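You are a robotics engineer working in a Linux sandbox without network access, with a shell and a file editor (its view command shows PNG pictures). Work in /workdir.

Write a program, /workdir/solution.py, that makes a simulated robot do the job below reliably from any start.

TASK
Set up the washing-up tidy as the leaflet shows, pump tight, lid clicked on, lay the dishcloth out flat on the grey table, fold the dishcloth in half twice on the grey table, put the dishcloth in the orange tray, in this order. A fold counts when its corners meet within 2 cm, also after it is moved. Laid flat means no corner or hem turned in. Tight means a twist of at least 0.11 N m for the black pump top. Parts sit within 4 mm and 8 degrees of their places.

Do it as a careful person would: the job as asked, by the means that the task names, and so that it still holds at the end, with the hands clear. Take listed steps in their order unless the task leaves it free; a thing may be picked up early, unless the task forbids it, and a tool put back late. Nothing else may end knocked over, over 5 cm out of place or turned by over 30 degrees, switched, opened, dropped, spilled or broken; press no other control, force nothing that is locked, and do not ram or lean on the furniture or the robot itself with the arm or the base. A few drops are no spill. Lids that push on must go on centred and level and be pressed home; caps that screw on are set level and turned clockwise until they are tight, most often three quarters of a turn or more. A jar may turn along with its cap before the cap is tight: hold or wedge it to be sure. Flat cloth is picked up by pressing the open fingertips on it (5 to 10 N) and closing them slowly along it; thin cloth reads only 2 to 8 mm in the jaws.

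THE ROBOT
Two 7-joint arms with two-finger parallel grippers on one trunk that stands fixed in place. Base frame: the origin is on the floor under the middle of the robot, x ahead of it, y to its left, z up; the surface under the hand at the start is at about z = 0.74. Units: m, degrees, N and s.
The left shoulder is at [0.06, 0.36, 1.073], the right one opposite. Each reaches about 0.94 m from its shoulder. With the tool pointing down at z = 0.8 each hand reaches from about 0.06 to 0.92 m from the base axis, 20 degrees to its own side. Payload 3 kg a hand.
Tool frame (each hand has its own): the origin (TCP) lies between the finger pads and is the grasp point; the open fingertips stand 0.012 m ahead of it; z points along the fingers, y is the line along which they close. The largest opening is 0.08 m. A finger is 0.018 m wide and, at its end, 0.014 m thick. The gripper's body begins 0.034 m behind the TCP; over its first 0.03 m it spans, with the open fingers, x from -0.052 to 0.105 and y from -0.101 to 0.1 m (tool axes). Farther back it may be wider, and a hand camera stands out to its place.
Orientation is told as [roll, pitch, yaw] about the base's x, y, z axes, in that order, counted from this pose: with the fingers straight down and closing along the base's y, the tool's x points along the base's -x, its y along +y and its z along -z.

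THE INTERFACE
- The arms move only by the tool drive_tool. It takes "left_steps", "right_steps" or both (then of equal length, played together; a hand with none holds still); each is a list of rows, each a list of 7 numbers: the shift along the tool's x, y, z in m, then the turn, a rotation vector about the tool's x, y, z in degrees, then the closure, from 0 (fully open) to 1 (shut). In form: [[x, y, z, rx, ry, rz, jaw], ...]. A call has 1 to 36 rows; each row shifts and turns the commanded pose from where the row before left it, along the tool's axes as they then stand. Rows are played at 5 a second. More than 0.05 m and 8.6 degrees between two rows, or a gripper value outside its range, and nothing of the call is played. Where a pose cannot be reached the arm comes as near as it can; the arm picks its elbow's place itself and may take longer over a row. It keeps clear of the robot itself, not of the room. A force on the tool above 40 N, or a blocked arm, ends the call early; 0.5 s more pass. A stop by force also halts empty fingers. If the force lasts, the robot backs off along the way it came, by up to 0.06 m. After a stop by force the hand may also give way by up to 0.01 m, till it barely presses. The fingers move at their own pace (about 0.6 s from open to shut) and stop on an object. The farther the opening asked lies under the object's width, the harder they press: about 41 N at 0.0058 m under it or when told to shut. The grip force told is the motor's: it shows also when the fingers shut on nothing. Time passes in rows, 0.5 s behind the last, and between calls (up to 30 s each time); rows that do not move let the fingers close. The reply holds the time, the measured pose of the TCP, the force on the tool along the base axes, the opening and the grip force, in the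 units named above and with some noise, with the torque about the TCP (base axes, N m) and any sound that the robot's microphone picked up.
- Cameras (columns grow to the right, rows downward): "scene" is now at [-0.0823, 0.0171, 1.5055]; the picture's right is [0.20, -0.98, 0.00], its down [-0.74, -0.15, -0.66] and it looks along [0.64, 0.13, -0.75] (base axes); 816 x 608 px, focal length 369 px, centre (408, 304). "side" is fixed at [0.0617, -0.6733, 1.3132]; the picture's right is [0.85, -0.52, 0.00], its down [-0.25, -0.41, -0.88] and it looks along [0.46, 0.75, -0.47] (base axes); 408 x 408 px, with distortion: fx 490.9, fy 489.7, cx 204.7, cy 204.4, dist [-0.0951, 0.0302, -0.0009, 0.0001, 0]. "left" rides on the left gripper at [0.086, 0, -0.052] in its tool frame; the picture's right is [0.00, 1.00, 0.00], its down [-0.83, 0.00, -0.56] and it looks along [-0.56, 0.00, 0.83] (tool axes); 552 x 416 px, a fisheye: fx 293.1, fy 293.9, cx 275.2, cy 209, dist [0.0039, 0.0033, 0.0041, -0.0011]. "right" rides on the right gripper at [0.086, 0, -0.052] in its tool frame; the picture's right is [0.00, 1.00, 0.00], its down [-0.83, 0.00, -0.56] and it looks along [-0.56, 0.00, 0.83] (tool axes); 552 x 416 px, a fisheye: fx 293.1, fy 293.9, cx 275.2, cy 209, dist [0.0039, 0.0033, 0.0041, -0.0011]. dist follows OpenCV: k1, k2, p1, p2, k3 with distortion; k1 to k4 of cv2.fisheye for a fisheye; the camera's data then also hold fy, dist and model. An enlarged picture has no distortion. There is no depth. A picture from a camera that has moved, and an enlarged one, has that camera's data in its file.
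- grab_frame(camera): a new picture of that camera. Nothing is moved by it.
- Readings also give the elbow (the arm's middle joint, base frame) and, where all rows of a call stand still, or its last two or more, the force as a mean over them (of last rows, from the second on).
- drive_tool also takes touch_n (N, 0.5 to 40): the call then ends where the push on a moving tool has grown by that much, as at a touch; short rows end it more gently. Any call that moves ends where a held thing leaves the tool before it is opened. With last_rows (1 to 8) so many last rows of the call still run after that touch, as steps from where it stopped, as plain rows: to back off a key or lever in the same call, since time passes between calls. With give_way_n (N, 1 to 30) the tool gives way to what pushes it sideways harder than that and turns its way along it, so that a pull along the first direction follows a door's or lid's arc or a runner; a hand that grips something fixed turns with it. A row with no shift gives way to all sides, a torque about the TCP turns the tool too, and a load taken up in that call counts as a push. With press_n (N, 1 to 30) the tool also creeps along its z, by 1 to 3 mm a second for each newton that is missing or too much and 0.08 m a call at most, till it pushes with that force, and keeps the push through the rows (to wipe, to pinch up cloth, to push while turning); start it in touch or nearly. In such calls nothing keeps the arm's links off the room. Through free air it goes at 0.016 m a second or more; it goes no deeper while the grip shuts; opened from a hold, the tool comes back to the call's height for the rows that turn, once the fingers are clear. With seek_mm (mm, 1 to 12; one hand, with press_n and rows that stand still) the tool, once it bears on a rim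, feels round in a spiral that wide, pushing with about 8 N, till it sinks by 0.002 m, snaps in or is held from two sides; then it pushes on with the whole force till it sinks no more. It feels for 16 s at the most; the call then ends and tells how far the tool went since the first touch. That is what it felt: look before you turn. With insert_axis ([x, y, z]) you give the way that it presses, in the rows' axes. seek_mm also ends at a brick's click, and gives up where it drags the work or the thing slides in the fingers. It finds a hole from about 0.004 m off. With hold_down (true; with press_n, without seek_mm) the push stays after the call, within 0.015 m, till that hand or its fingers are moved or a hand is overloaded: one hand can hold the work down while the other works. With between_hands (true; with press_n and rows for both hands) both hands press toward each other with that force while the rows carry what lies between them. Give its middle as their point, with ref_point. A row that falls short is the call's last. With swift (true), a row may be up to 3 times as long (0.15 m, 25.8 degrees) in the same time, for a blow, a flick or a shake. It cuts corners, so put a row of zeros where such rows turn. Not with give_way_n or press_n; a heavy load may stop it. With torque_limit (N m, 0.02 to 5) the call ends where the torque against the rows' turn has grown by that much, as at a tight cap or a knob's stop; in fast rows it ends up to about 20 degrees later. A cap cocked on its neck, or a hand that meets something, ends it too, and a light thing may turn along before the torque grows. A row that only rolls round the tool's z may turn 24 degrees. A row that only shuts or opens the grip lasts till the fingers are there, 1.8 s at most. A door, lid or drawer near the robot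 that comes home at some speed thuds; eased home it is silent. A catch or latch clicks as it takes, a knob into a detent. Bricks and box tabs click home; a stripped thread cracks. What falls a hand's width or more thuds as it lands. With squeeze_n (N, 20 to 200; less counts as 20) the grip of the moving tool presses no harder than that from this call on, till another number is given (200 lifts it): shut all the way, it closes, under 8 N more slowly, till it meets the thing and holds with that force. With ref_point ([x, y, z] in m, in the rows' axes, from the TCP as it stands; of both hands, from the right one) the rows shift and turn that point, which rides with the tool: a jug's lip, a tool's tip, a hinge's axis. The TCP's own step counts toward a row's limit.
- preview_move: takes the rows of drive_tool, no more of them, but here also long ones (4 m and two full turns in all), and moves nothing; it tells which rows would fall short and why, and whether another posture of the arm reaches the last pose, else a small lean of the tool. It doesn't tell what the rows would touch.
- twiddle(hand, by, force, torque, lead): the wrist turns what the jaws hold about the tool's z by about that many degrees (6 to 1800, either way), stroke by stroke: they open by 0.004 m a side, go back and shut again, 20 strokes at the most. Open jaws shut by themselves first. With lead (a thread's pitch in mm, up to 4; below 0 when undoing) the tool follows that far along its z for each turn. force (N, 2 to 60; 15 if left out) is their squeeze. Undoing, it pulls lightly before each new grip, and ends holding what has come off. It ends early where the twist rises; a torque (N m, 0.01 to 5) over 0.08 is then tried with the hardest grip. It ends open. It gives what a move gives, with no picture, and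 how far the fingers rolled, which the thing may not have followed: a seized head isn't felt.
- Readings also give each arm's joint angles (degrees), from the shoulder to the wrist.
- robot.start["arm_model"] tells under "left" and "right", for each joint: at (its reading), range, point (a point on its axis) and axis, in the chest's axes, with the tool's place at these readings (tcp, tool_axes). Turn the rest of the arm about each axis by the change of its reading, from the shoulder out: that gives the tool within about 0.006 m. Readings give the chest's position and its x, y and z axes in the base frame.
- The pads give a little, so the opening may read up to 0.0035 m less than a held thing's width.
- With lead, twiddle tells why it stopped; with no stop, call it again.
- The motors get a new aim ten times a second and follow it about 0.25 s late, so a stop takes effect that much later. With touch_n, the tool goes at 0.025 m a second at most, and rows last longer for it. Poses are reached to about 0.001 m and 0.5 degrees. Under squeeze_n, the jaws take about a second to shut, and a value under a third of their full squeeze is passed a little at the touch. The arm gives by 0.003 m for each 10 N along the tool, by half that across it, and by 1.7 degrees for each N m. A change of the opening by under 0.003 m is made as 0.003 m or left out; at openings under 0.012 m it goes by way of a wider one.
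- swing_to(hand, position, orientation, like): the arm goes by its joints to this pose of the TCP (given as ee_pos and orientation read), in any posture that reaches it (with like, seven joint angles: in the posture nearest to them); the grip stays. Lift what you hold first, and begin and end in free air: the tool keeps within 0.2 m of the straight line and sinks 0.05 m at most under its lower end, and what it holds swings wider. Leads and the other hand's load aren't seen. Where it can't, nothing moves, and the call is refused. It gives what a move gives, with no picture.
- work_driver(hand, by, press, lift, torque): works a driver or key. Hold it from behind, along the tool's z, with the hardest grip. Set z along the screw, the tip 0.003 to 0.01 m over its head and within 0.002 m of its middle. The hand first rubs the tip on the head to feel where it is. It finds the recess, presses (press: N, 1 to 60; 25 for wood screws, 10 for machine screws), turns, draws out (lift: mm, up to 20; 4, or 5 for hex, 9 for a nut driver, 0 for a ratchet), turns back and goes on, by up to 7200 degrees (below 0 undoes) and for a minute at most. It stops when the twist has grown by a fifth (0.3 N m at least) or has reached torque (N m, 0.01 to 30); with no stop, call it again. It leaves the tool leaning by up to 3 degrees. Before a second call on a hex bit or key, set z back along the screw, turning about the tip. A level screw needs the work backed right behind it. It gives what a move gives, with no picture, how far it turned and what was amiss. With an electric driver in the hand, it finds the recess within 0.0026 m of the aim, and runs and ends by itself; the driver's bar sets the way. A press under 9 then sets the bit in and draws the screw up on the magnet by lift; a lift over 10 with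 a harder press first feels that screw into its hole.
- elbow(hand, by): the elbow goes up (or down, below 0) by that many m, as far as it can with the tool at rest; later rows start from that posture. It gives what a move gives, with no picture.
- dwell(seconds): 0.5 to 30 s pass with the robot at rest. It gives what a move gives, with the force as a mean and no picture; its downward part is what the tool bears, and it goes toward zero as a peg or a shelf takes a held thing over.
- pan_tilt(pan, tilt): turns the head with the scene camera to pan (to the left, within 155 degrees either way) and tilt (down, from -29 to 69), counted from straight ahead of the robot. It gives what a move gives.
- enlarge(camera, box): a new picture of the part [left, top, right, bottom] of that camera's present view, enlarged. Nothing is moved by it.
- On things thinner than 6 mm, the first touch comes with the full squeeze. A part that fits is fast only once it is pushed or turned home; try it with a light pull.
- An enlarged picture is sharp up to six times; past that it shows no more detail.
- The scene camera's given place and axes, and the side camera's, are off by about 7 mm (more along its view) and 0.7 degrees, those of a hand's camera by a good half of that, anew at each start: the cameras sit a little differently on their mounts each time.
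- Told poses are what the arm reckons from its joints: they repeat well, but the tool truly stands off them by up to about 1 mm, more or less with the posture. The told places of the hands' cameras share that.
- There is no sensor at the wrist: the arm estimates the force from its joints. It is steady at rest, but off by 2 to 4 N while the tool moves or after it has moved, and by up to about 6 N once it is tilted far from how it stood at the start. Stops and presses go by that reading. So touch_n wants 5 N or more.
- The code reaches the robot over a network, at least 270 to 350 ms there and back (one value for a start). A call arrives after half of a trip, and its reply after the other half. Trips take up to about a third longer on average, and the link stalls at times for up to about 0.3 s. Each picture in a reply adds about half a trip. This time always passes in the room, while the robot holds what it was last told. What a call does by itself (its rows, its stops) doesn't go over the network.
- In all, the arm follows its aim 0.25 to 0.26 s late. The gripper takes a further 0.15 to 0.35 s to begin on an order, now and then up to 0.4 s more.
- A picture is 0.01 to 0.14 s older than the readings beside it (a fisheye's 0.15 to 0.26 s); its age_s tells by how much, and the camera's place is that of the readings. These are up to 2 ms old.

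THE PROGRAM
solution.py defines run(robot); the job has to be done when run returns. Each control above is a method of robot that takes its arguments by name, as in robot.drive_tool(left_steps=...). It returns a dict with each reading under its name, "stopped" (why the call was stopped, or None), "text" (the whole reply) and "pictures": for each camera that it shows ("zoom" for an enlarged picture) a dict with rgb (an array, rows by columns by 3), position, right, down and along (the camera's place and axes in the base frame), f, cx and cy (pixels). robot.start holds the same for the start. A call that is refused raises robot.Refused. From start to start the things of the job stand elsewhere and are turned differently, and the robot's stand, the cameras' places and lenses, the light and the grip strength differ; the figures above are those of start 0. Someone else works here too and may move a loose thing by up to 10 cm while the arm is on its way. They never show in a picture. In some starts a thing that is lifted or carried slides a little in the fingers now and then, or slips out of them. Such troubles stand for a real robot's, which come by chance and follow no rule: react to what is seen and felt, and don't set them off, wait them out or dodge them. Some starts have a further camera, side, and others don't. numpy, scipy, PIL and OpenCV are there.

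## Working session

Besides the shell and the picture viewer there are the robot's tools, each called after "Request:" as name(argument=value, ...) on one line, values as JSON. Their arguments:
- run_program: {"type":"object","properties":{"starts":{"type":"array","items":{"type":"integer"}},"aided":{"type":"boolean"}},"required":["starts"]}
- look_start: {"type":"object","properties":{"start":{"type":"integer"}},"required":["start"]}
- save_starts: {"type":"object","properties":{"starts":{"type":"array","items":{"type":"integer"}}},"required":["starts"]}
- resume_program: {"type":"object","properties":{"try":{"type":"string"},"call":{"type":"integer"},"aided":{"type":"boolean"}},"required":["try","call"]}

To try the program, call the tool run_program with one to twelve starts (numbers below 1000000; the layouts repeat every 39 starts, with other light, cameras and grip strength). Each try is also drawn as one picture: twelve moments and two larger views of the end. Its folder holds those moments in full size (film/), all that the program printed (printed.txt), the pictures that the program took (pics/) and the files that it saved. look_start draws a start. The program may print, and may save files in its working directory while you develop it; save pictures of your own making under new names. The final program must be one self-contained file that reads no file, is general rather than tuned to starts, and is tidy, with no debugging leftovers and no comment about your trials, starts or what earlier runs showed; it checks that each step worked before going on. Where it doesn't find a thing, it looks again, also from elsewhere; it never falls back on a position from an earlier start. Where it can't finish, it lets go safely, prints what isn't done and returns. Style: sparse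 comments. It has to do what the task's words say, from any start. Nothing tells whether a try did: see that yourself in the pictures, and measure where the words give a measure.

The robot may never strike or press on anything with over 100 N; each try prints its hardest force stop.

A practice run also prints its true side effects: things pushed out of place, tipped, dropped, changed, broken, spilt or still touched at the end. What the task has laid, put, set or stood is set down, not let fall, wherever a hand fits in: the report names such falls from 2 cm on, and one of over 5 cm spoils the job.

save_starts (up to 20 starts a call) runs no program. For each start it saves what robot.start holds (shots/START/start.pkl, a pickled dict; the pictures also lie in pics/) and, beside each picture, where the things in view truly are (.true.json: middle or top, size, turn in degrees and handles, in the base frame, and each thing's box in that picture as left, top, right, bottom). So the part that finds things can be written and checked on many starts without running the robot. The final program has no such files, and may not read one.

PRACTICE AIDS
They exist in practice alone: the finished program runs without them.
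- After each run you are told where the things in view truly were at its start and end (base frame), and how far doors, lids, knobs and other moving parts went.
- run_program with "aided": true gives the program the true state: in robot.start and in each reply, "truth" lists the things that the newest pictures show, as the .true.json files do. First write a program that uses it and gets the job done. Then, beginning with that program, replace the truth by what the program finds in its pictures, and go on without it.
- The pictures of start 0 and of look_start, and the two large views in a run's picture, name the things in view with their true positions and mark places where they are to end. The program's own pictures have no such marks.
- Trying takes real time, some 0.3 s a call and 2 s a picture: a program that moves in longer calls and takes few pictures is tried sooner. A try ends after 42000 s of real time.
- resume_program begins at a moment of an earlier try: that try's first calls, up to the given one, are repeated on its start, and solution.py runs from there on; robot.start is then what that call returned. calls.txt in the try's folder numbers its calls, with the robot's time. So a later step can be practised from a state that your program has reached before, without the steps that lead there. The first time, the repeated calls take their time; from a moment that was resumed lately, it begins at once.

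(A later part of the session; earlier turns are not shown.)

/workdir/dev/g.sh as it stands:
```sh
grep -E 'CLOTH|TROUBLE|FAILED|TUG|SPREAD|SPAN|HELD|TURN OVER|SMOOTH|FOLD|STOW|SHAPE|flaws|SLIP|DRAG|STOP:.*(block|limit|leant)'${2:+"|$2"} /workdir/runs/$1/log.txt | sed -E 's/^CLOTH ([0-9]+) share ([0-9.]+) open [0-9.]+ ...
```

Request:
run_program(starts=[43,44,45,46,48,49,51,52,53,54,55,58], aided=true)

```text
start 43: the program ran to its end; ended at 593 s after 223 calls; force stops 0; side effects: none; picture: runs/029_start43/film.png
truly, at the start (base frame, m): tidy base middle [0.759, 0.449, 0.751], turned 121.0 degrees; brown soap bottle middle [0.608, 0.539, 0.789], turned -74.0 degrees; brush dish middle [0.462, 0.564, 0.754], turned -55.0 degrees; steel tin middle [0.585, 0.318, 0.777], turned -85.0 degrees; round pot brush middle [0.533, 0.446, 0.772], turned -2.0 degrees; black pump top middle [0.434, 0.436, 0.754], turned -164.0 degrees; wooden tin lid middle [0.506, 0.298, 0.748], turned -26.0 degrees; dishcloth middle [0.666, 0.116, 0.757], its own corners [[0.64, 0.135, 0.741], [0.625, 0.034, 0.764], [0.656, 0.018, 0.752], [0.768, 0.213, 0.741]], 30% lying open; grey table top [0.748, 0.19, 0.74], turned -90.0 degrees; tray top [0.574, -0.051, 0.744], turned -97.0 degrees; orange tray middle [0.574, -0.051, 0.751], turned -97.0 degrees; pump block middle [0.624, 0.462, 0.768], turned -72.0 degrees
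truly, at the end (base frame, m): tidy base middle [0.759, 0.449, 0.751], turned 121.0 degrees; brown soap bottle middle [0.608, 0.539, 0.789], turned -74.0 degrees; brush dish middle [0.462, 0.564, 0.754], turned -55.0 degrees; steel tin middle [0.585, 0.318, 0.777], turned -85.0 degrees; round pot brush middle [0.533, 0.446, 0.772], turned -2.0 degrees; black pump top middle [0.434, 0.436, 0.754], turned -164.0 degrees; wooden tin lid middle [0.506, 0.298, 0.748], turned -26.0 degrees; dishcloth middle [0.565, -0.042, 0.749], its own corners [[0.493, 0.031, 0.749], [0.488, 0.032, 0.745], [0.493, 0.031, 0.747], [0.496, 0.033, 0.749]], 26% lying open; grey table top [0.748, 0.19, 0.74], turned -90.0 degrees; tray top [0.573, -0.051, 0.744], turned -97.0 degrees; pump block middle [0.624, 0.462, 0.768], turned -72.0 degrees
done
corners apart 9 mm, open 0.26

start 44: the program ran to its end; ended at 704 s after 283 calls; force stops 0; side effects: none; picture: runs/029_start44/film.png
truly, at the start (base frame, m): tidy base middle [0.697, 0.333, 0.751], turned 71.0 degrees; brown soap bottle middle [0.64, 0.515, 0.789], turned -145.0 degrees; brush dish middle [0.395, 0.522, 0.754], turned 77.0 degrees; steel tin middle [0.413, 0.235, 0.777], turned -12.0 degrees; round pot brush middle [0.429, 0.337, 0.772], turned 83.0 degrees; black pump top middle [0.511, 0.507, 0.754], turned 51.0 degrees; wooden tin lid middle [0.572, 0.243, 0.748], turned 114.0 degrees; dishcloth middle [0.655, 0.064, 0.758], its own corners [[0.624, 0.071, 0.741], [0.581, 0.01, 0.746], [0.639, -0.007, 0.75], [0.664, 0.117, 0.759]], 25% lying open; grey table top [0.698, 0.14, 0.74], turned -90.0 degrees; tray top [0.642, -0.128, 0.744], turned -72.0 degrees; orange tray middle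 [0.642, -0.128, 0.751], turned -72.0 degrees; pump block middle [0.552, 0.363, 0.768], turned -121.0 degrees
truly, at the end (base frame, m): tidy base middle [0.697, 0.333, 0.751], turned 71.0 degrees; brown soap bottle middle [0.64, 0.515, 0.789], turned -145.0 degrees; brush dish middle [0.395, 0.522, 0.754], turned 77.0 degrees; steel tin middle [0.413, 0.235, 0.777], turned -12.0 degrees; round pot brush middle [0.429, 0.337, 0.772], turned 83.0 degrees; black pump top middle [0.511, 0.507, 0.754], turned 51.0 degrees; wooden tin lid middle [0.572, 0.243, 0.748], turned 114.0 degrees; dishcloth middle [0.633, -0.12, 0.749], its own corners [[0.534, -0.084, 0.749], [0.54, -0.09, 0.751], [0.535, -0.094, 0.751], [0.531, -0.084, 0.745]], 27% lying open; grey table top [0.698, 0.14, 0.74], turned -90.0 degrees; tray top [0.64, -0.127, 0.744], turned -72.0 degrees; pump block middle [0.552, 0.363, 0.768], turned -121.0 degrees
done
corners apart 12 mm, open 0.27

start 45: the program ran to its end; ended at 722 s after 261 calls; force stops 0; side effects: none; picture: runs/029_start45/film.png
truly, at the start (base frame, m): tidy base middle [0.712, 0.293, 0.751], turned 89.0 degrees; brown soap bottle middle [0.718, 0.522, 0.789], turned 74.0 degrees; brush dish middle [0.611, 0.445, 0.754], turned 25.0 degrees; steel tin middle [0.447, 0.201, 0.777], turned -145.0 degrees; round pot brush middle [0.613, 0.197, 0.772], turned -21.0 degrees; black pump top middle [0.418, 0.46, 0.754], turned 96.0 degrees; wooden tin lid middle [0.605, 0.279, 0.748], turned -152.0 degrees; dishcloth middle [0.592, 0.032, 0.759], its own corners [[0.576, 0.046, 0.741], [0.543, -0.019, 0.768], [0.567, -0.038, 0.808], [0.712, 0.113, 0.745]], 21% lying open; grey table top [0.698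, 0.09, 0.74], turned -90.0 degrees; tray top [0.551, -0.172, 0.744], turned -82.0 degrees; pump block middle [0.527, 0.359, 0.768], turned -111.0 degrees; orange tray middle [0.551, -0.172, 0.751], turned -82.0 degrees
truly, at the end (base frame, m): tidy base middle [0.712, 0.293, 0.751], turned 89.0 degrees; brown soap bottle middle [0.718, 0.522, 0.789], turned 74.0 degrees; brush dish middle [0.611, 0.445, 0.754], turned 25.0 degrees; steel tin middle [0.447, 0.201, 0.777], turned -145.0 degrees; round pot brush middle [0.615, 0.2, 0.772], turned -20.0 degrees; black pump top middle [0.418, 0.46, 0.754], turned 96.0 degrees; wooden tin lid middle [0.605, 0.279, 0.748], turned -152.0 degrees; dishcloth middle [0.584, -0.057, 0.746], its own corners [[0.658, 0.076, 0.743], [0.694, -0.138, 0.774], [0.474, -0.084, 0.743], [0.415, 0.027, 0.754]], 63% lying open; grey table top [0.698, 0.09, 0.74], turned -90.0 degrees; tray top [0.889, -0.24, 0.744], turned -90.0 degrees; pump block middle [0.527, 0.359, 0.768], turned -111.0 degrees
FAILED cap
corners apart 325 mm, open 0.63

start 46: the program ran to its end; ended at 580 s after 220 calls; force stops 0; side effects: none; picture: runs/029_start46/film.png
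truly, at the start (base frame, m): tidy base middle [0.7, 0.364, 0.751], turned -76.0 degrees; brown soap bottle middle [0.577, 0.482, 0.789], turned 6.0 degrees; brush dish middle [0.472, 0.481, 0.754], turned -88.0 degrees; steel tin middle [0.418, 0.559, 0.777], turned -31.0 degrees; round pot brush middle [0.426, 0.353, 0.772], turned -134.0 degrees; black pump top middle [0.541, 0.243, 0.754], turned -145.0 degrees; wooden tin lid middle [0.389, 0.453, 0.748], turned -166.0 degrees; dishcloth middle [0.634, 0.075, 0.758], its own corners [[0.61, 0.084, 0.741], [0.593, 0.035, 0.759], [0.62, -0.008, 0.748], [0.717, 0.128, 0.741]], 26% lying open; grey table top [0.698, 0.14, 0.74], turned -90.0 degrees; tray top [0.586, -0.132, 0.744], turned -70.0 degrees; pump block middle [0.507, 0.405, 0.768], turned -107.0 degrees; orange tray middle [0.586, -0.132, 0.751], turned -70.0 degrees
truly, at the end (base frame, m): tidy base middle [0.7, 0.364, 0.751], turned -76.0 degrees; brown soap bottle middle [0.577, 0.482, 0.789], turned 6.0 degrees; brush dish middle [0.472, 0.481, 0.754], turned -88.0 degrees; steel tin middle [0.418, 0.559, 0.777], turned -31.0 degrees; round pot brush middle [0.426, 0.353, 0.772], turned -134.0 degrees; black pump top middle [0.541, 0.243, 0.754], turned -145.0 degrees; wooden tin lid middle [0.389, 0.453, 0.748], turned -166.0 degrees; dishcloth middle [0.577, -0.128, 0.748], its own corners [[0.481, -0.094, 0.753], [0.473, -0.099, 0.745], [0.478, -0.095, 0.749], [0.488, -0.089, 0.753]], 27% lying open; grey table top [0.698, 0.14, 0.74], turned -90.0 degrees; tray top [0.586, -0.133, 0.744], turned -70.0 degrees; pump block middle [0.507, 0.405, 0.768], turned -107.0 degrees
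done
corners apart 20 mm, open 0.27

start 48: the program ran to its end; ended at 505 s after 177 calls; force stops 0; side effects: none; picture: runs/029_start48/film.png
truly, at the start (base frame, m): tidy base middle [0.793, 0.359, 0.751], turned 101.0 degrees; brown soap bottle middle [0.576, 0.506, 0.789], turned 75.0 degrees; brush dish middle [0.509, 0.406, 0.754], turned 81.0 degrees; steel tin middle [0.613, 0.214, 0.777], turned 105.0 degrees; round pot brush middle [0.501, 0.482, 0.772], turned 8.0 degrees; black pump top middle [0.703, 0.486, 0.761], turned 25.0 degrees; wooden tin lid middle [0.539, 0.315, 0.748], turned -16.0 degrees; dishcloth middle [0.678, -0.014, 0.757], its own corners [[0.653, -0.008, 0.741], [0.63, -0.069, 0.749], [0.662, -0.104, 0.741], [0.769, 0.093, 0.751]], 28% lying open; grey table top [0.748, 0.09, 0.74], turned -90.0 degrees; tray top [0.659, -0.225, 0.744], turned -87.0 degrees; pump block middle [0.61, 0.397, 0.768], turned -68.0 degrees; orange tray middle [0.659, -0.225, 0.751], turned -87.0 degrees
truly, at the end (base frame, m): tidy base middle [0.793, 0.359, 0.751], turned 101.0 degrees; brown soap bottle middle [0.576, 0.506, 0.789], turned 75.0 degrees; brush dish middle [0.509, 0.406, 0.754], turned 81.0 degrees; steel tin middle [0.613, 0.214, 0.777], turned 105.0 degrees; round pot brush middle [0.501, 0.482, 0.772], turned 8.0 degrees; black pump top middle [0.703, 0.486, 0.761], turned 25.0 degrees; wooden tin lid middle [0.539, 0.315, 0.748], turned -16.0 degrees; dishcloth middle [0.652, -0.219, 0.748], its own corners [[0.572, -0.156, 0.749], [0.569, -0.157, 0.747], [0.566, -0.155, 0.745], [0.566, -0.164, 0.751]], 26% lying open; grey table top [0.748, 0.09, 0.74], turned -90.0 degrees; tray top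 [0.66, -0.227, 0.744], turned -87.0 degrees; pump block middle [0.61, 0.397, 0.768], turned -68.0 degrees
done
corners apart 11 mm, open 0.26

start 49: the program ran to its end; ended at 721 s after 365 calls; force stops 1, the hardest at 57 N; side effects: none; picture: runs/029_start49/film.png
truly, at the start (base frame, m): tidy base middle [0.68, 0.413, 0.751], turned -90.0 degrees; brown soap bottle middle [0.567, 0.46, 0.789], turned 0.0 degrees; brush dish middle [0.511, 0.246, 0.754], turned -95.0 degrees; steel tin middle [0.5, 0.351, 0.777], turned -94.0 degrees; round pot brush middle [0.474, 0.457, 0.772], turned -112.0 degrees; black pump top middle [0.57, 0.336, 0.791], turned -66.0 degrees; wooden tin lid middle [0.333, 0.266, 0.748], turned -1.0 degrees; dishcloth middle [0.57, 0.122, 0.756], its own corners [[0.524, 0.118, 0.741], [0.516, 0.036, 0.773], [0.576, 0.04, 0.741], [0.58, 0.194, 0.751]], 30% lying open; grey table top [0.648, 0.14, 0.74], turned -90.0 degrees; tray top [0.569, -0.138, 0.744], turned -90.0 degrees; pump block middle [0.578, 0.339, 0.768], turned -66.0 degrees; orange tray middle [0.569, -0.138, 0.751], turned -90.0 degrees
truly, at the end (base frame, m): tidy base middle [0.68, 0.413, 0.751], turned -90.0 degrees; brown soap bottle middle [0.567, 0.46, 0.789], turned 0.0 degrees; brush dish middle [0.511, 0.246, 0.754], turned -95.0 degrees; steel tin middle [0.5, 0.351, 0.777], turned -94.0 degrees; round pot brush middle [0.474, 0.457, 0.772], turned -112.0 degrees; black pump top middle [0.57, 0.336, 0.791], turned -66.0 degrees; wooden tin lid middle [0.333, 0.266, 0.748], turned -1.0 degrees; dishcloth middle [0.484, -0.006, 0.742], its own corners [[0.657, 0.123, 0.743], [0.646, -0.148, 0.741], [0.309, -0.137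, 0.741], [0.329, 0.136, 0.745]], 99% lying open; grey table top [0.648, 0.14, 0.74], turned -90.0 degrees; tray top [0.842, -0.19, 0.744], turned -90.0 degrees; pump block middle [0.578, 0.339, 0.768], turned -66.0 degrees; tidy leaflet middle [0.876, 0.314, 0.873], turned -95.0 degrees; orange tray middle [0.842, -0.19, 0.751], turned -90.0 degrees; drip stand insert middle [0.774, -0.585, 0.937], turned -90.0 degrees; drip stand middle [0.779, -0.585, 0.926], turned -90.0 degrees
FAILED cap
corners apart 434 mm, open 0.99

start 51: the program ran to its end; ended at 721 s after 282 calls; force stops 0; side effects: none; picture: runs/029_start51/film.png
truly, at the start (base frame, m): tidy base middle [0.853, 0.324, 0.751], turned -102.0 degrees; brown soap bottle middle [0.731, 0.196, 0.789], turned -6.0 degrees; brush dish middle [0.604, 0.437, 0.754], turned -142.0 degrees; steel tin middle [0.695, 0.278, 0.777], turned 84.0 degrees; round pot brush middle [0.512, 0.339, 0.772], turned 118.0 degrees; black pump top middle [0.479, 0.454, 0.754], turned 133.0 degrees; wooden tin lid middle [0.7, 0.418, 0.748], turned 18.0 degrees; dishcloth middle [0.739, 0.025, 0.761], its own corners [[0.711, 0.038, 0.741], [0.708, -0.05, 0.765], [0.737, -0.059, 0.76], [0.767, 0.116, 0.745]], 20% lying open; grey table top [0.798, 0.09, 0.74], turned -90.0 degrees; tray top [0.66, -0.208, 0.744], turned -94.0 degrees; orange tray middle [0.66, -0.208, 0.751], turned -94.0 degrees; pump block middle [0.561, 0.242, 0.768], turned -108.0 degrees
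truly, at the end (base frame, m): tidy base middle [0.853, 0.324, 0.751], turned -102.0 degrees; brown soap bottle middle [0.731, 0.196, 0.789], turned -6.0 degrees; brush dish middle [0.604, 0.437, 0.754], turned -142.0 degrees; steel tin middle [0.695, 0.278, 0.777], turned 84.0 degrees; round pot brush middle [0.512, 0.339, 0.772], turned 118.0 degrees; black pump top middle [0.479, 0.454, 0.754], turned 133.0 degrees; wooden tin lid middle [0.7, 0.418, 0.748], turned 18.0 degrees; dishcloth middle [0.605, -0.018, 0.742], its own corners [[0.469, 0.064, 0.746], [0.742, 0.057, 0.746], [0.744, 0.062, 0.741], [0.468, 0.067, 0.741]], 51% lying open; grey table top [0.798, 0.09, 0.74], turned -90.0 degrees; tray top [0.94, -0.238, 0.744], turned -90.0 degrees; pump block middle [0.561, 0.242, 0.768], turned -108.0 degrees; orange tray middle [0.94, -0.238, 0.751], turned -90.0 degrees
FAILED cap
corners apart 276 mm, open 0.51

start 52: the program ran to its end; ended at 721 s after 301 calls; force stops 0; side effects: none; picture: runs/029_start52/film.png
truly, at the start (base frame, m): tidy base middle [0.718, 0.392, 0.751], turned -85.0 degrees; brown soap bottle middle [0.401, 0.41, 0.789], turned 42.0 degrees; brush dish middle [0.517, 0.528, 0.754], turned 177.0 degrees; steel tin middle [0.41, 0.502, 0.777], turned 135.0 degrees; round pot brush middle [0.498, 0.318, 0.772], turned -108.0 degrees; black pump top middle [0.589, 0.332, 0.754], turned 158.0 degrees; wooden tin lid middle [0.424, 0.14, 0.748], turned -115.0 degrees; dishcloth middle [0.567, 0.053, 0.759], its own corners [[0.541, 0.073, 0.741], [0.495, 0.026, 0.752], [0.541, -0.029, 0.752], [0.656, 0.147, 0.754]], 20% lying open; grey table top [0.698, 0.14, 0.74], turned -90.0 degrees; tray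 top [0.597, -0.137, 0.744], turned -113.0 degrees; orange tray middle [0.597, -0.137, 0.751], turned -113.0 degrees; pump block middle [0.607, 0.421, 0.768], turned -76.0 degrees
truly, at the end (base frame, m): tidy base middle [0.718, 0.392, 0.751], turned -85.0 degrees; brown soap bottle middle [0.401, 0.41, 0.789], turned 42.0 degrees; brush dish middle [0.517, 0.528, 0.754], turned 177.0 degrees; steel tin middle [0.41, 0.502, 0.777], turned 135.0 degrees; round pot brush middle [0.498, 0.318, 0.772], turned -108.0 degrees; black pump top middle [0.589, 0.332, 0.754], turned 158.0 degrees; wooden tin lid middle [0.431, 0.174, 0.748], turned -92.0 degrees; dishcloth middle [0.482, -0.015, 0.743], its own corners [[0.644, -0.079, 0.745], [0.626, 0.108, 0.741], [0.319, 0.115, 0.74], [0.325, -0.118, 0.766]], 82% lying open; grey table top [0.698, 0.14, 0.74], turned -90.0 degrees; tray top [0.892, -0.192, 0.744], turned -90.0 degrees; pump block middle [0.607, 0.421, 0.768], turned -76.0 degrees
FAILED cap
corners apart 379 mm, open 0.82

start 53: the program ran to its end; ended at 461 s after 174 calls; force stops 0; side effects: none; picture: runs/029_start53/film.png
truly, at the start (base frame, m): tidy base middle [0.768, 0.286, 0.751], turned -75.0 degrees; brown soap bottle middle [0.517, 0.309, 0.789], turned 78.0 degrees; brush dish middle [0.696, 0.468, 0.754], turned 162.0 degrees; steel tin middle [0.546, 0.475, 0.777], turned 169.0 degrees; round pot brush middle [0.468, 0.216, 0.772], turned 176.0 degrees; black pump top middle [0.475, 0.383, 0.754], turned -86.0 degrees; wooden tin lid middle [0.635, 0.195, 0.748], turned 19.0 degrees; dishcloth middle [0.649, -0.004, 0.758], its own corners [[0.617, 0.012, 0.741], [0.582, -0.039, 0.753], [0.631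, -0.091, 0.762], [0.767, 0.088, 0.741]], 29% lying open; grey table top [0.748, 0.09, 0.74], turned -90.0 degrees; tray top [0.542, -0.192, 0.744], turned -81.0 degrees; pump block middle [0.633, 0.278, 0.768], turned -68.0 degrees; orange tray middle [0.542, -0.192, 0.751], turned -81.0 degrees
truly, at the end (base frame, m): tidy base middle [0.768, 0.286, 0.751], turned -75.0 degrees; brown soap bottle middle [0.517, 0.309, 0.789], turned 78.0 degrees; brush dish middle [0.696, 0.468, 0.754], turned 162.0 degrees; steel tin middle [0.546, 0.475, 0.777], turned 169.0 degrees; round pot brush middle [0.468, 0.216, 0.772], turned 176.0 degrees; black pump top middle [0.475, 0.383, 0.754], turned -86.0 degrees; wooden tin lid middle [0.635, 0.195, 0.748], turned 19.0 degrees; dishcloth middle [0.534, -0.184, 0.749], its own corners [[0.443, -0.135, 0.75], [0.44, -0.136, 0.745], [0.445, -0.134, 0.748], [0.446, -0.131, 0.749]], 26% lying open; grey table top [0.748, 0.09, 0.74], turned -90.0 degrees; tray top [0.542, -0.192, 0.744], turned -81.0 degrees; pump block middle [0.633, 0.278, 0.768], turned -68.0 degrees
done
corners apart 9 mm, open 0.26

start 54: the program ran to its end; ended at 722 s after 277 calls; force stops 0; side effects: none; picture: runs/029_start54/film.png
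truly, at the start (base frame, m): tidy base middle [0.658, 0.422, 0.751], turned 93.0 degrees; brown soap bottle middle [0.677, 0.209, 0.789], turned 122.0 degrees; brush dish middle [0.359, 0.453, 0.754], turned -62.0 degrees; steel tin middle [0.353, 0.243, 0.777], turned -118.0 degrees; round pot brush middle [0.458, 0.33, 0.772], turned 173.0 degrees; black pump top middle [0.531, 0.362, 0.791], turned -72.0 degrees; wooden tin lid middle [0.568, 0.229, 0.748], turned -129.0 degrees; dishcloth middle [0.588, -0.006, 0.758], its own corners [[0.544, 0.007, 0.741], [0.516, -0.059, 0.758], [0.601, -0.106, 0.745], [0.689, 0.097, 0.741]], 32% lying open; grey table top [0.648, 0.09, 0.74], turned -90.0 degrees; tray top [0.559, -0.179, 0.744], turned -90.0 degrees; pump block middle [0.54, 0.365, 0.768], turned -72.0 degrees; orange tray middle [0.559, -0.179, 0.751], turned -90.0 degrees; tidy leaflet middle [0.862, 0.232, 0.873], turned -93.0 degrees
truly, at the end (base frame, m): tidy base middle [0.658, 0.422, 0.751], turned 93.0 degrees; brown soap bottle middle [0.677, 0.209, 0.789], turned 122.0 degrees; brush dish middle [0.359, 0.453, 0.754], turned -62.0 degrees; steel tin middle [0.353, 0.243, 0.777], turned -118.0 degrees; round pot brush middle [0.458, 0.33, 0.772], turned 173.0 degrees; black pump top middle [0.531, 0.362, 0.791], turned -72.0 degrees; wooden tin lid middle [0.568, 0.229, 0.748], turned -129.0 degrees; dishcloth middle [0.548, -0.069, 0.746], its own corners [[0.744, -0.106, 0.741], [0.627, 0.097, 0.741], [0.338, -0.072, 0.742], [0.467, -0.146, 0.749]], 66% lying open; grey table top [0.648, 0.09, 0.74], turned -90.0 degrees; tray top [0.837, -0.24, 0.744], turned -90.0 degrees; tidy leaflet middle [0.862, 0.232, 0.873], turned -93.0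 degrees; pump block middle [0.54, 0.365, 0.768], turned -72.0 degrees; orange tray middle [0.837, -0.24, 0.751], turned -90.0 degrees
FAILED cap
corners apart 407 mm, open 0.66

start 55: the program ran to its end; ended at 513 s after 190 calls; force stops 0; side effects: none; picture: runs/029_start55/film.png
truly, at the start (base frame, m): tidy base middle [0.742, 0.347, 0.751], turned -70.0 degrees; brown soap bottle middle [0.582, 0.498, 0.789], turned 58.0 degrees; brush dish middle [0.457, 0.264, 0.754], turned 167.0 degrees; steel tin middle [0.615, 0.32, 0.777], turned -90.0 degrees; round pot brush middle [0.479, 0.463, 0.772], turned -144.0 degrees; black pump top middle [0.565, 0.393, 0.761], turned -52.0 degrees; wooden tin lid middle [0.592, 0.243, 0.748], turned 98.0 degrees; dishcloth middle [0.64, 0.069, 0.757], its own corners [[0.612, 0.088, 0.741], [0.564, 0.029, 0.75], [0.641, -0.039, 0.741], [0.744, 0.175, 0.741]], 32% lying open; grey table top [0.748, 0.14, 0.74], turned -90.0 degrees; tray top [0.7, -0.186, 0.744], turned -95.0 degrees; orange tray middle [0.7, -0.186, 0.751], turned -95.0 degrees; pump block middle [0.599, 0.407, 0.768], turned -84.0 degrees
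truly, at the end (base frame, m): tidy base middle [0.742, 0.347, 0.751], turned -70.0 degrees; brown soap bottle middle [0.582, 0.498, 0.789], turned 58.0 degrees; brush dish middle [0.457, 0.264, 0.754], turned 167.0 degrees; steel tin middle [0.615, 0.32, 0.777], turned -90.0 degrees; round pot brush middle [0.479, 0.463, 0.772], turned -144.0 degrees; black pump top middle [0.565, 0.393, 0.761], turned -52.0 degrees; wooden tin lid middle [0.592, 0.243, 0.748], turned 98.0 degrees; dishcloth middle [0.692, -0.18, 0.748], its own corners [[0.618, -0.109, 0.751], [0.616, -0.105, 0.745], [0.624, -0.103, 0.746], [0.621, -0.107, 0.75]], 27% lying open; grey table top [0.748, 0.14, 0.74], turned -90.0 degrees; tray top [0.698, -0.188, 0.744], turned -95.0 degrees; pump block middle [0.599, 0.407, 0.768], turned -84.0 degrees
done
corners apart 10 mm, open 0.27

start 58: the program ran to its end; ended at 485 s after 183 calls; force stops 0; side effects: none; picture: runs/029_start58/film.png
truly, at the start (base frame, m): tidy base middle [0.75, 0.345, 0.751], turned -110.0 degrees; brown soap bottle middle [0.526, 0.489, 0.789], turned -87.0 degrees; brush dish middle [0.713, 0.515, 0.754], turned 112.0 degrees; steel tin middle [0.456, 0.261, 0.777], turned -152.0 degrees; round pot brush middle [0.633, 0.554, 0.772], turned 79.0 degrees; black pump top middle [0.488, 0.369, 0.754], turned 131.0 degrees; wooden tin lid middle [0.456, 0.552, 0.748], turned -176.0 degrees; dishcloth middle [0.69, 0.056, 0.756], its own corners [[0.656, 0.072, 0.741], [0.611, 0.021, 0.771], [0.694, -0.015, 0.741], [0.739, 0.119, 0.756]], 29% lying open; grey table top [0.748, 0.14, 0.74], turned -90.0 degrees; tray top [0.598, -0.128, 0.744], turned -67.0 degrees; orange tray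 middle [0.598, -0.128, 0.751], turned -67.0 degrees; pump block middle [0.633, 0.401, 0.768], turned -87.0 degrees
truly, at the end (base frame, m): tidy base middle [0.75, 0.345, 0.751], turned -110.0 degrees; brown soap bottle middle [0.526, 0.489, 0.789], turned -87.0 degrees; brush dish middle [0.713, 0.515, 0.754], turned 112.0 degrees; steel tin middle [0.456, 0.261, 0.777], turned -152.0 degrees; round pot brush middle [0.633, 0.554, 0.772], turned 79.0 degrees; black pump top middle [0.488, 0.369, 0.754], turned 131.0 degrees; wooden tin lid middle [0.456, 0.552, 0.748], turned -176.0 degrees; dishcloth middle [0.589, -0.123, 0.748], its own corners [[0.489, -0.101, 0.75], [0.484, -0.101, 0.745], [0.488, -0.098, 0.747], [0.494, -0.094, 0.748]], 27% lying open; grey table top [0.748, 0.14, 0.74], turned -90.0 degrees; tray top [0.596, -0.129, 0.744], turned -68.0 degrees; pump block middle [0.633, 0.401, 0.768], turned -87.0 degrees
done
corners apart 13 mm, open 0.27
```

```bash
cd /workdir; sed -i 's/TURN OVER|FOLD/TURN OVER|SMOOTH|FOLD/' dev/g.sh; for s in 45 49 ; do echo "== $s"; sh dev/g.sh 029_start$s | tail -n +4 | head -42 | cut -c1-200; done
```

```text
== 45
C3 0.22 h68 (576 46 1) (543 -19 28) (567 -38 68) (712 113 5) | 78 50 219 152  TUG 0.32 0.30 
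C4 0.29 h48 (576 46 1) (552 -54 1) (567 -5 48) (771 112 3) | 103 70 239 206  TUG 0.31 0.14 
C5 0.29 h40 (521 -72 1) (582 -158 1) (562 -118 34) (608 113 3) | 105 56 238 204  TUG 0.32 0.15 
C6 0.36 h44 (521 -71 1) (589 -152 1) (573 -61 44) (653 155 4) | 106 102 234 262  TUG 0.33 0.08 SPR -0.5 away [0.33, 0.08] nip 0  HELD [0.0084, 0.0033] !! the grip has missed 
C7 0.38 h40 (520 -66 1) (590 -153 1) (576 -56 40) (671 156 12) | 112 105 234 269  TUG 0.35 0.14 SPR -0.5 away [0.35, 0.14] nip 1  HELD [0.0, 0.0022] !! the grip has missed 
C8 0.41 h41 (520 -63 1) (587 -154 1) (587 -50 41) (662 161 13) | 113 111 226 265  TUG 0.28 0.28 
C9 0.42 h40 (469 -77 1) (574 -162 1) (545 -70 40) (629 138 12) | 135 104 226 268  TUG 0.26 0.29 SPR -1.4 toward [0.29, 0.26] nip 2  HELD [0.002, 0.0033]  SPAN 0.284 0.002 0.0033 
C10 0.56 h38 (645 -146 5) (483 -153 3) (533 6 1) (603 118 22) | 162 167 134 268  TUG 0.30 0.36 
C11 0.58 h28 (673 -167 2) (510 -185 3) (539 -4 1) (619 83 23) | 164 183 120 257  TUG 0.29 0.34 
C12 0.57 h28 (722 -202 2) (556 -231 3) (571 -46 1) (646 42 23) | 169 186 118 256  SPR -1.1 away [0.28, 0.33] nip 2  SLIP  HELD [0.0033, 0.0048]  SPAN 0.241 0.0033 0.0044 
C13 0.62 h36 (678 -123 6) (524 -139 3) (498 122 2) (642 120 17) | 155 262 145 246  SPR 1.8 toward [0.11, 0.21] nip 2  HELD [0.0024, 0.004]  SPAN 0.246 0.0024 0.0026 
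C14 0.62 h37 (503 -61 1) (668 -141 17) (659 108 4) (499 90 7) | 184 250 161 151  SPR 1.0 toward [0.10, 0.12] nip 2  HELD [0.002, 0.0033]  SPAN 0.198 0.002 0.0033 
C15 0.59 h36 (662 -77 18) (486 -165 17) (568 86 5) (645 85 23) | 197 264 79 163  TUG 0.30 0.29 
C16 0.66 h46 (625 -104 15) (427 -192 9) (559 86 4) (647 64 30) | 217 308 94 170  SPR -1.2 toward [0.28, 0.29] nip 2  HELD [0.0044, 0.0051]  SPAN 0.250 0.0044 0.0031 
C17 0.69 h41 (473 -117 7) (679 -147 30) (659 121 3) (587 143 1) | 209 270 75 284  SPR 1.0 toward [0.12, 0.25] nip 2  HELD [0.0018, 0.0042]  SPAN 0.210 0.0009 0.0037 
C18 0.68 h38 (660 71 6) (686 -155 31) (474 -84 3) (411 29 13) | 229 225 130 253  SPR 0.5 away [0.14, 0.18] nip 2  HELD [0.0046, 0.0079] !! the grip has missed 
C19 0.65 h39 (658 76 3) (694 -138 34) (474 -84 3) (415 27 14) | 219 229 126 248  SPR 0.3 away [0.23, 0.31] nip 0 FAILED cap 
== 49
C3 0.31 h65 (524 118 1) (516 36 33) (576 40 1) (580 194 11) | 88 68 154 95  TUG 0.29 0.28 
C4 0.43 h52 (524 119 1) (541 13 8) (638 42 1) (621 237 3) | 108 101 196 153  TUG 0.29 0.27 SPR -0.5 away [0.29, 0.27] nip 0  HELD [0.0046, 0.0024]  SPAN 0.208 0.0031 0.0024 
C5 0.92 h27 (384 174 1) (343 -98 1) (670 -138 4) (638 102 23) | 275 329 243 265  TURN OVER [0.026 0.25 ] 0.33 
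C6 0.96 h22 (276 131 -10) (271 -142 -6) (600 -147 4) (562 91 22) | 273 329 242 291  
C7 0.93 h22 (279 129 -23) (271 -144 -15) (595 -145 4) (557 93 22) | 273 325 242 284  
C8 0.90 h22 (280 130 -34) (272 -143 -16) (593 -130 4) (546 108 22) | 274 322 243 273  
C9 0.89 h22 (284 132 -42) (272 -141 -14) (593 -117 5) (538 118 22) | 275 322 242 262  !! the dishcloth does not slide to the edge of the table 
C10 0.89 h22 (284 132 -42) (272 -141 -14) (593 -117 5) (538 118 22) | 275 322 242 262  
C11 0.95 h24 (288 129 1) (314 -142 1) (644 -108 2) (565 123 24) | 272 332 245 278  
C12 0.94 h24 (333 127 1) (361 -142 1) (689 -107 3) (608 123 24) | 270 330 245 276   flaws [1.24 3.37 1.15 0.62 0.56 1.44 2.58] [274 325 270 303.] TURN OVER [0.026 0.247] 0.33 
C13 0.97 h22 (276 127 -10) (275 -146 -2) (606 -145 3) (563 94 22) | 273 331 244 291  
C14 0.95 h22 (277 128 -22) (272 -145 -7) (600 -141 4) (558 97 22) | 273 328 242 286  
C15 0.91 h22 (279 130 -31) (272 -143 -14) (595 -131 4) (548 106 22) | 274 324 242 275  
C16 0.89 h22 (285 131 -40) (273 -141 -20) (593 -124 4) (541 112 22) | 273 321 242 264  !! the dishcloth does not slide to the edge of the table 
C17 0.89 h22 (285 131 -40) (273 -141 -20) (593 -124 4) (541 112 22) | 273 321 242 264  
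C18 0.95 h24 (291 129 1) (310 -142 1) (643 -116 2) (569 117 24) | 272 334 245 279  
C19 0.94 h24 (337 127 1) (357 -142 1) (686 -116 3) (611 116 24) | 270 330 245 275   flaws [1.23 3.48 1.17 0.6 0.54 1.38 2.61] [274 325 272 302.] TURN OVER [0.027 0.248] 0.33 
C20 0.97 h22 (276 125 -10) (275 -148 -2) (607 -145 3) (564 93 22) | 273 332 243 292  
C21 0.95 h22 (276 130 -20) (272 -144 -5) (600 -141 4) (559 98 22) | 274 328 243 288  
C22 0.92 h22 (279 132 -28) (271 -142 -14) (596 -134 4) (551 104 22) | 274 326 243 278  
C23 0.89 h22 (286 132 -40) (275 -141 -23) (591 -125 4) (540 112 22) | 274 318 243 262  !! the dishcloth does not slide to the edge of the table 
C24 0.89 h22 (286 132 -40) (275 -141 -23) (591 -125 4) (540 112 22) | 274 318 243 262  
C25 0.95 h24 (289 128 1) (309 -143 1) (641 -117 2) (567 116 24) | 272 333 245 279  
C26 0.91 h24 (336 127 1) (357 -143 1) (681 -112 3) (596 116 24) | 271 325 244 261   flaws [1.87 5.29 1.13 0.58 0.51 1.45 2.64] [277 322 267 288.] TURN OVER [0.029 0.25 ] 0.33 
C27 0.97 h22 (275 125 -11) (274 -148 -3) (605 -147 3) (564 92 22) | 273 331 243 293  
C28 0.95 h22 (277 129 -21) (271 -145 -8) (599 -142 4) (558 96 22) | 274 328 242 286  
C29 0.91 h22 (279 131 -30) (272 -142 -19) (593 -134 4) (549 104 22) | 273 322 243 276  
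C30 0.88 h22 (285 130 -42) (274 -143 -24) (589 -126 4) (537 110 22) | 274 317 242 261  !! the dishcloth does not slide to the edge of the table 
C31 0.88 h22 (285 130 -42) (274 -143 -24) (589 -126 4) (537 110 22) | 274 317 242 261  
C32 0.95 h24 (286 127 1) (306 -144 1) (638 -118 2) (563 115 24) | 272 333 246 278  
C33 0.89 h24 (333 127 1) (353 -143 1) (679 -109 2) (581 116 24) | 271 328 246 249  TURN OVER [0.031 0.252] 0.33 
C34 0.97 h22 (275 124 -11) (276 -150 -2) (607 -145 3) (563 93 22) | 274 331 243 292  
C35 0.95 h22 (278 129 -23) (272 -145 -6) (600 -140 3) (558 98 22) | 275 328 242 285  
C36 0.91 h22 (279 132 -31) (272 -141 -15) (595 -131 4) (548 107 22) | 274 324 243 275  
C37 0.89 h22 (285 132 -43) (275 -140 -23) (592 -120 4) (537 116 22) | 273 319 243 261  !! the dishcloth does not slide to the edge of the table 
C38 0.89 h22 (285 132 -43) (275 -140 -23) (592 -120 4) (537 116 22) | 273 319 243 261  
C39 0.95 h24 (287 129 1) (309 -142 1) (641 -111 2) (562 120 24) | 272 333 245 276  
C40 0.88 h24 (333 128 1) (356 -142 1) (681 -100 2) (575 120 24) | 271 328 245 243  SPR 2.6 toward [0.09, 0.08] nip 2  #294 t574.5 drive[2] L[0.358,0.1124,0.7562] STOP:row 2 (left hand): the force on t
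C41 0.88 h24 (333 129 1) (356 -141 1) (681 -100 2) (575 120 24) | 271 328 245 243  TURN OVER [0.031 0.252] 0.33 
C42 0.93 h22 (275 125 -15) (275 -148 -2) (610 -131 2) (536 100 22) | 273 335 243 265  
C43 0.91 h22 (278 130 -27) (273 -143 -5) (602 -127 3) (537 107 22) | 274 329 244 265  
C44 0.89 h22 (284 122 -49) (273 -146 -11) (596 -115 4) (530 117 22) | 271 325 242 256  
```

```bash
cd /workdir; ls -l --time-style=full-iso runs/029_start45/{solution.py,log.txt,film.png} runs/029_start53/log.txt | cut -c30-; for s in 51 52 54 44 46 43; do echo "== $s"; sh dev/g.sh 029_start$s | tail -n +4 | sed -E 's/\([-0-9 ]+\) \([-0-9 ]+\) \([-0-9 ]+\) \([-0-9 ]+\) \| //; s/0\.00([0-9])/\1/g; s/(flaws \[[^]]*\]) \[[^]]*\]/\1/; s/TURN OVER \[[^]]*\]/TURN/; s/ +/ /g' | head -32 | cut -c1-150; done
```

```text
235 1970-01-01 00:00:00.000000000 +0000 runs/029_start45/film.png
180 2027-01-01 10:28:21.662760145 +0000 runs/029_start45/log.txt
573 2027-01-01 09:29:48.972348565 +0000 runs/029_start45/solution.py
002 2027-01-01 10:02:13.466027909 +0000 runs/029_start53/log.txt
== 51
C3 0.21 h79 91 31 178 96 TUG 0.14 0.36 
C4 0.22 h72 88 44 185 97 TUG 0.18 0.30 
C5 0.24 h56 95 98 191 92 
C6 0.25 h49 107 99 191 94 TUG 0.16 0.28 
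C7 0.27 h47 113 119 195 90 
C8 0.27 h40 120 126 199 89 SPR -1.2 away [0.12, 0.14] nip 0 HELD [21, 42] SPAN 0.325 21 38 
C9 0.36 h41 245 262 208 246 TUG 0.13 0.28 
C10 0.35 h42 210 233 199 237 TUG 0.13 0.27 
C11 0.35 h41 209 232 204 243 TUG 0.14 0.27 
C12 0.37 h41 234 252 199 237 TUG 0.13 0.26 SPR 0.0 away [0.13, 0.26] nip 0 HELD [24, 32] SPAN 0.210 24 32 
C13 0.88 h42 264 256 278 334 TURN 0.33 
C14 0.97 h15 268 326 275 333 
C15 0.98 h15 269 325 274 330 
C16 0.98 h15 270 326 274 326 
C17 0.97 h15 270 325 274 320 !! the dishcloth does not slide to the edge of the table 
C18 0.97 h15 270 325 274 320 
C19 0.96 h16 272 323 274 314 SMOOTH 
C20 0.97 h15 271 332 274 316 flaws [0.61 2.53 1.07 0.67 0.59 0.63 0.91] TURN 0.33 
C21 1.00 h10 272 331 276 335 HELD [18, 18] 
C22 1.02 h11 277 331 272 337 SMOOTH 
C23 1.01 h11 277 331 273 337 flaws [-0.27 0.72 0.74 0.67 0.6 0.67 0.67] FOLD 
C24 1.00 h11 276 328 273 334 HELD [18, 18] 
C25 0.52 h11 272 7 276 6 SHAPE [277 169 273 168.] errors [4 1 3 1.] FOLD 
C26 0.52 h11 274 7 276 8 !! there is no free way for the left arm 
C27 0.52 h11 274 7 276 8 
C28 0.52 h11 273 7 276 6 FOLD FAILED cap 
== 52
C3 0.21 h57 63 77 189 120 
C4 0.21 h57 63 77 189 120 TUG 0.29 0.30 
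C5 0.23 h55 90 89 194 96 TUG 0.28 0.31 
C6 0.27 h56 143 101 203 87 SPR -1.4 toward [0.29, 0.17] nip 0 HELD [48, 0.0102] !! the grip has missed 
C7 0.27 h55 151 101 201 83 TUG 0.24 0.26 
C8 0.29 h54 156 82 198 146 TUG 0.27 0.27 
C9 0.35 h53 180 130 199 154 SPR -1.1 toward [0.27, 0.11] nip 1 HELD [0.0, 19] !! the grip has missed 
C10 0.36 h52 176 143 199 156 TUG 0.29 0.28 
C11 0.47 h37 176 157 202 142 TUG 0.34 0.07 
C12 0.62 h47 183 203 219 201 SPR -0.3 toward [0.22, 0.07] nip 2 HELD [32, 26] SPAN 0.255 29 26 
C13 0.76 h27 154 265 149 319 SPR 2.0 toward [0.14, 0.08] nip 2 HELD [42, 51] SPAN 0.278 32 29 
C14 0.82 h26 171 332 177 308 TURN 0.275 
C15 0.71 h24 114 323 178 304 
C16 0.63 h34 99 302 176 303 
C17 0.47 h41 92 221 171 236 
C18 0.36 h49 93 174 179 203 !! the dishcloth does not slide to the edge of the table 
C19 0.36 h49 93 174 179 203 
C20 0.39 h41 95 153 177 213 TUG 0.27 0.14 
C21 0.49 h35 142 158 165 212 TUG 0.28 0.13 
C22 0.54 h32 167 165 167 211 SPR -0.8 away [0.28, 0.14] nip 0 HELD [86, 29] !! the grip has missed 
C23 0.52 h26 163 170 165 203 TUG 0.20 0.20 
C24 0.65 h29 155 228 160 259 
C25 0.67 h23 153 254 163 272 SPR -1.4 away [0.20, 0.26] nip 1 HELD [29, 35] !! the two grips are too close along the cloth 
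C26 0.73 h22 157 273 164 284 SPR -1.6 away [0.20, 0.19] nip 2 HELD [51, 38] SPAN 0.196 22 26 
C27 0.84 h30 185 315 236 309 TURN 0.33 
C28 0.83 h28 185 294 233 319 
C29 0.82 h26 184 295 234 316 
C30 0.85 h26 188 307 235 322 FAILED cap 
== 54
C3 0.40 h55 114 84 233 200 
C4 0.40 h55 114 84 233 200 TUG 0.07 0.26 
C5 0.48 h51 114 127 258 210 
C6 0.44 h46 115 171 192 208 TUG 0.09 0.08 
C7 0.55 h42 124 211 220 233 SPR 2.2 away [0.06, 0.09] nip 0 HELD [24, 41] SPAN 0.206 24 24 
C8 0.94 h19 277 323 263 324 TURN 0.33 
C9 0.96 h11 274 330 268 326 
C10 0.93 h11 275 322 267 324 HELD [19, 0.0] !! the grip has missed 
C11 0.93 h10 271 322 267 325 
C12 0.98 h10 274 331 271 330 SMOOTH 
C13 0.99 h8 274 334 270 332 flaws [0.2 1.03 0.76 0.56 0.45 1.1 0.89] TURN 0.33 
C14 0.97 h9 275 332 268 328 HELD [19, 19] 
C15 1.02 h7 275 336 278 336 SMOOTH 
C16 1.02 h7 275 336 277 336 flaws [-0.37 0.76 0.74 0.55 0.64 0.52 0.58] FOLD 
C17 1.00 h6 275 335 277 334 HELD [19, 19] 
C18 0.52 h15 276 13 271 12 SHAPE [276 168 273 171.] errors [3 1 1 3.] FOLD 
C19 0.52 h15 277 13 272 13 HELD [24, 26] #209 t549.9 drive[30] L[0.452,0.044,0.8404] STOP:row 15 (left hand): the arm was blocked {the left forearm le
C20 0.30 h26 45 10 53 12 !! a hand was stopped: stopped in row 15 (left hand): the arm was blocked; the commanded pose is now the measu 
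C21 0.30 h26 45 10 53 12 
C22 0.30 h26 45 10 53 12 TUG 0.29 0.14 
C23 0.30 h26 50 9 54 12 TUG 0.28 0.13 
C24 0.30 h26 48 10 54 15 SPR 0.4 away [0.28, 0.13] nip 0 HELD [62, 46] !! the two grips are too close along the cloth 
C25 0.25 h38 38 8 66 36 TUG 0.21 0.25 SPR 0.1 toward [0.25, 0.21] nip 1 HELD [62, 55] SPAN 0.196 24 26 
C26 0.67 h25 234 335 149 280 SPR 3.6 toward [0.07, 0.09] nip 1 FAILED cap 
== 44
C3 0.26 h64 75 61 125 62 TUG 0.24 0.31 
C4 0.33 h60 85 97 134 104 TUG 0.31 0.25 SPR -2.6 away [0.31, 0.25] nip 0 HELD [22, 4] SPAN 0.280 22 38 
C5 0.64 h37 193 275 107 333 SPR 2.1 toward [0.08, 0.08] nip 0 HELD [41, 43] SPAN 0.276 2 36 
C6 0.88 h31 175 335 242 308 TURN 0.275 
C7 0.88 h30 174 334 246 309 HELD [2, 2] 
C8 1.01 h6 274 329 275 335 SMOOTH 
C9 1.01 h6 275 329 275 335 flaws [-0.19 0.71 0.6 0.58 0.61 0.62 0.59] 
C10 0.81 h27 181 309 276 331 TURN 0.33 
C11 0.71 h31 183 220 269 332 
C12 0.71 h32 181 221 270 330 
C13 0.79 h30 221 246 274 335 
C14 0.85 h30 270 242 273 335 !! the dishcloth does not slide to the edge of the table 
C15 0.86 h30 270 242 273 335 
C16 0.88 h33 274 265 272 331 TURN 0.33 
C17 0.89 h27 238 303 276 333 HELD [2, 18] 
C18 1.01 h8 276 335 272 334 SMOOTH 
C19 1.01 h8 276 335 272 333 flaws [-0.26 0.84 0.7 0.57 0.6 0.58 0.62] FOLD 
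C20 1.01 h8 275 332 274 333 HELD [2, 2] 
C21 0.52 h15 268 8 274 6 SHAPE [277 170 270 169.] errors [ 4 2 -1 1.] FOLD 
C22 0.52 h17 267 8 274 5 HELD [27, 27] 
C23 0.26 h25 7 7 9 4 SHAPE [173 137 169 137.] errors [ 3 -1 0 2.] STOW 
C24 0.27 h24 8 6 10 5 HELD [43] 
C25 0.26 h26 9 6 12 5 SHAPE [137 170 136 169.] errors [-1 -1 -1 -3.] 
== 46
C3 0.27 h60 55 46 171 116 TUG 0.28 0.32 
C4 0.31 h53 57 79 206 127 TUG 0.23 0.11 
C5 0.40 h54 62 129 236 181 
C6 0.43 h51 107 138 238 164 SPR 1.1 away [0.15, 0.07] nip 0 HELD [46, 25] SPAN 0.200 22 25 
C7 0.96 h16 274 324 250 318 SMOOTH 
C8 0.99 h8 274 331 258 321 TURN 0.33 
C9 0.98 h8 274 333 257 318 HELD [19, 16] 
C10 1.01 h10 264 335 267 322 SMOOTH 
C11 1.01 h10 266 334 274 331 flaws [-0.22 0.93 0.68 0.51 0.55 0.65 0.6 ] FOLD 
C12 1.01 h7 269 335 274 334 HELD [19, 19] 
C13 0.51 h13 272 14 270 7 SHAPE [277 167 272 167.] errors [ 3 0 3 -0.] FOLD 
C14 0.51 h13 272 14 271 8 HELD [26, 26] 
C15 0.27 h26 13 8 9 6 SHAPE [173 138 170 141.] errors [ 6 -1 2 5.] STOW 
C16 0.27 h27 18 10 12 8 HELD [42] 
C17 0.27 h26 12 8 12 9 SHAPE [140 168 140 177.] errors [-2 -3 1 5.] 
== 43
C3 0.32 h49 115 25 233 152 
C4 0.32 h49 115 25 233 152 TUG 0.10 0.33 
C5 0.33 h51 118 28 234 154 TUG 0.10 0.30 
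C6 0.33 h51 119 32 236 155 SPR 1.2 away [0.10, 0.29] nip 0 HELD [24, 42] SPAN 0.221 24 32 
C7 0.96 h11 277 327 262 328 SMOOTH 
C8 0.98 h8 277 331 266 331 TURN 0.33 
C9 0.97 h7 276 332 263 329 HELD [18, 21] 
C10 1.01 h7 273 334 275 335 SMOOTH 
C11 1.01 h7 273 334 274 335 flaws [-0.15 0.78 0.72 0.62 0.7 0.51 0.53] FOLD 
C12 1.00 h6 274 334 273 333 HELD [18, 18] 
C13 0.51 h12 276 6 268 8 SHAPE [280 168 270 166.] errors [ 7 2 -0 -2.] FOLD 
C14 0.51 h12 276 6 270 8 HELD [28, 28] 
C15 0.27 h24 8 6 4 3 SHAPE [174 139 170 138.] errors [ 7 -1 2 3.] STOW 
C16 0.27 h25 9 7 5 3 HELD [46] 
C17 0.26 h26 6 5 4 4 SHAPE [137 170 137 170.] errors [ 0 -3 -1 -1.] 
```

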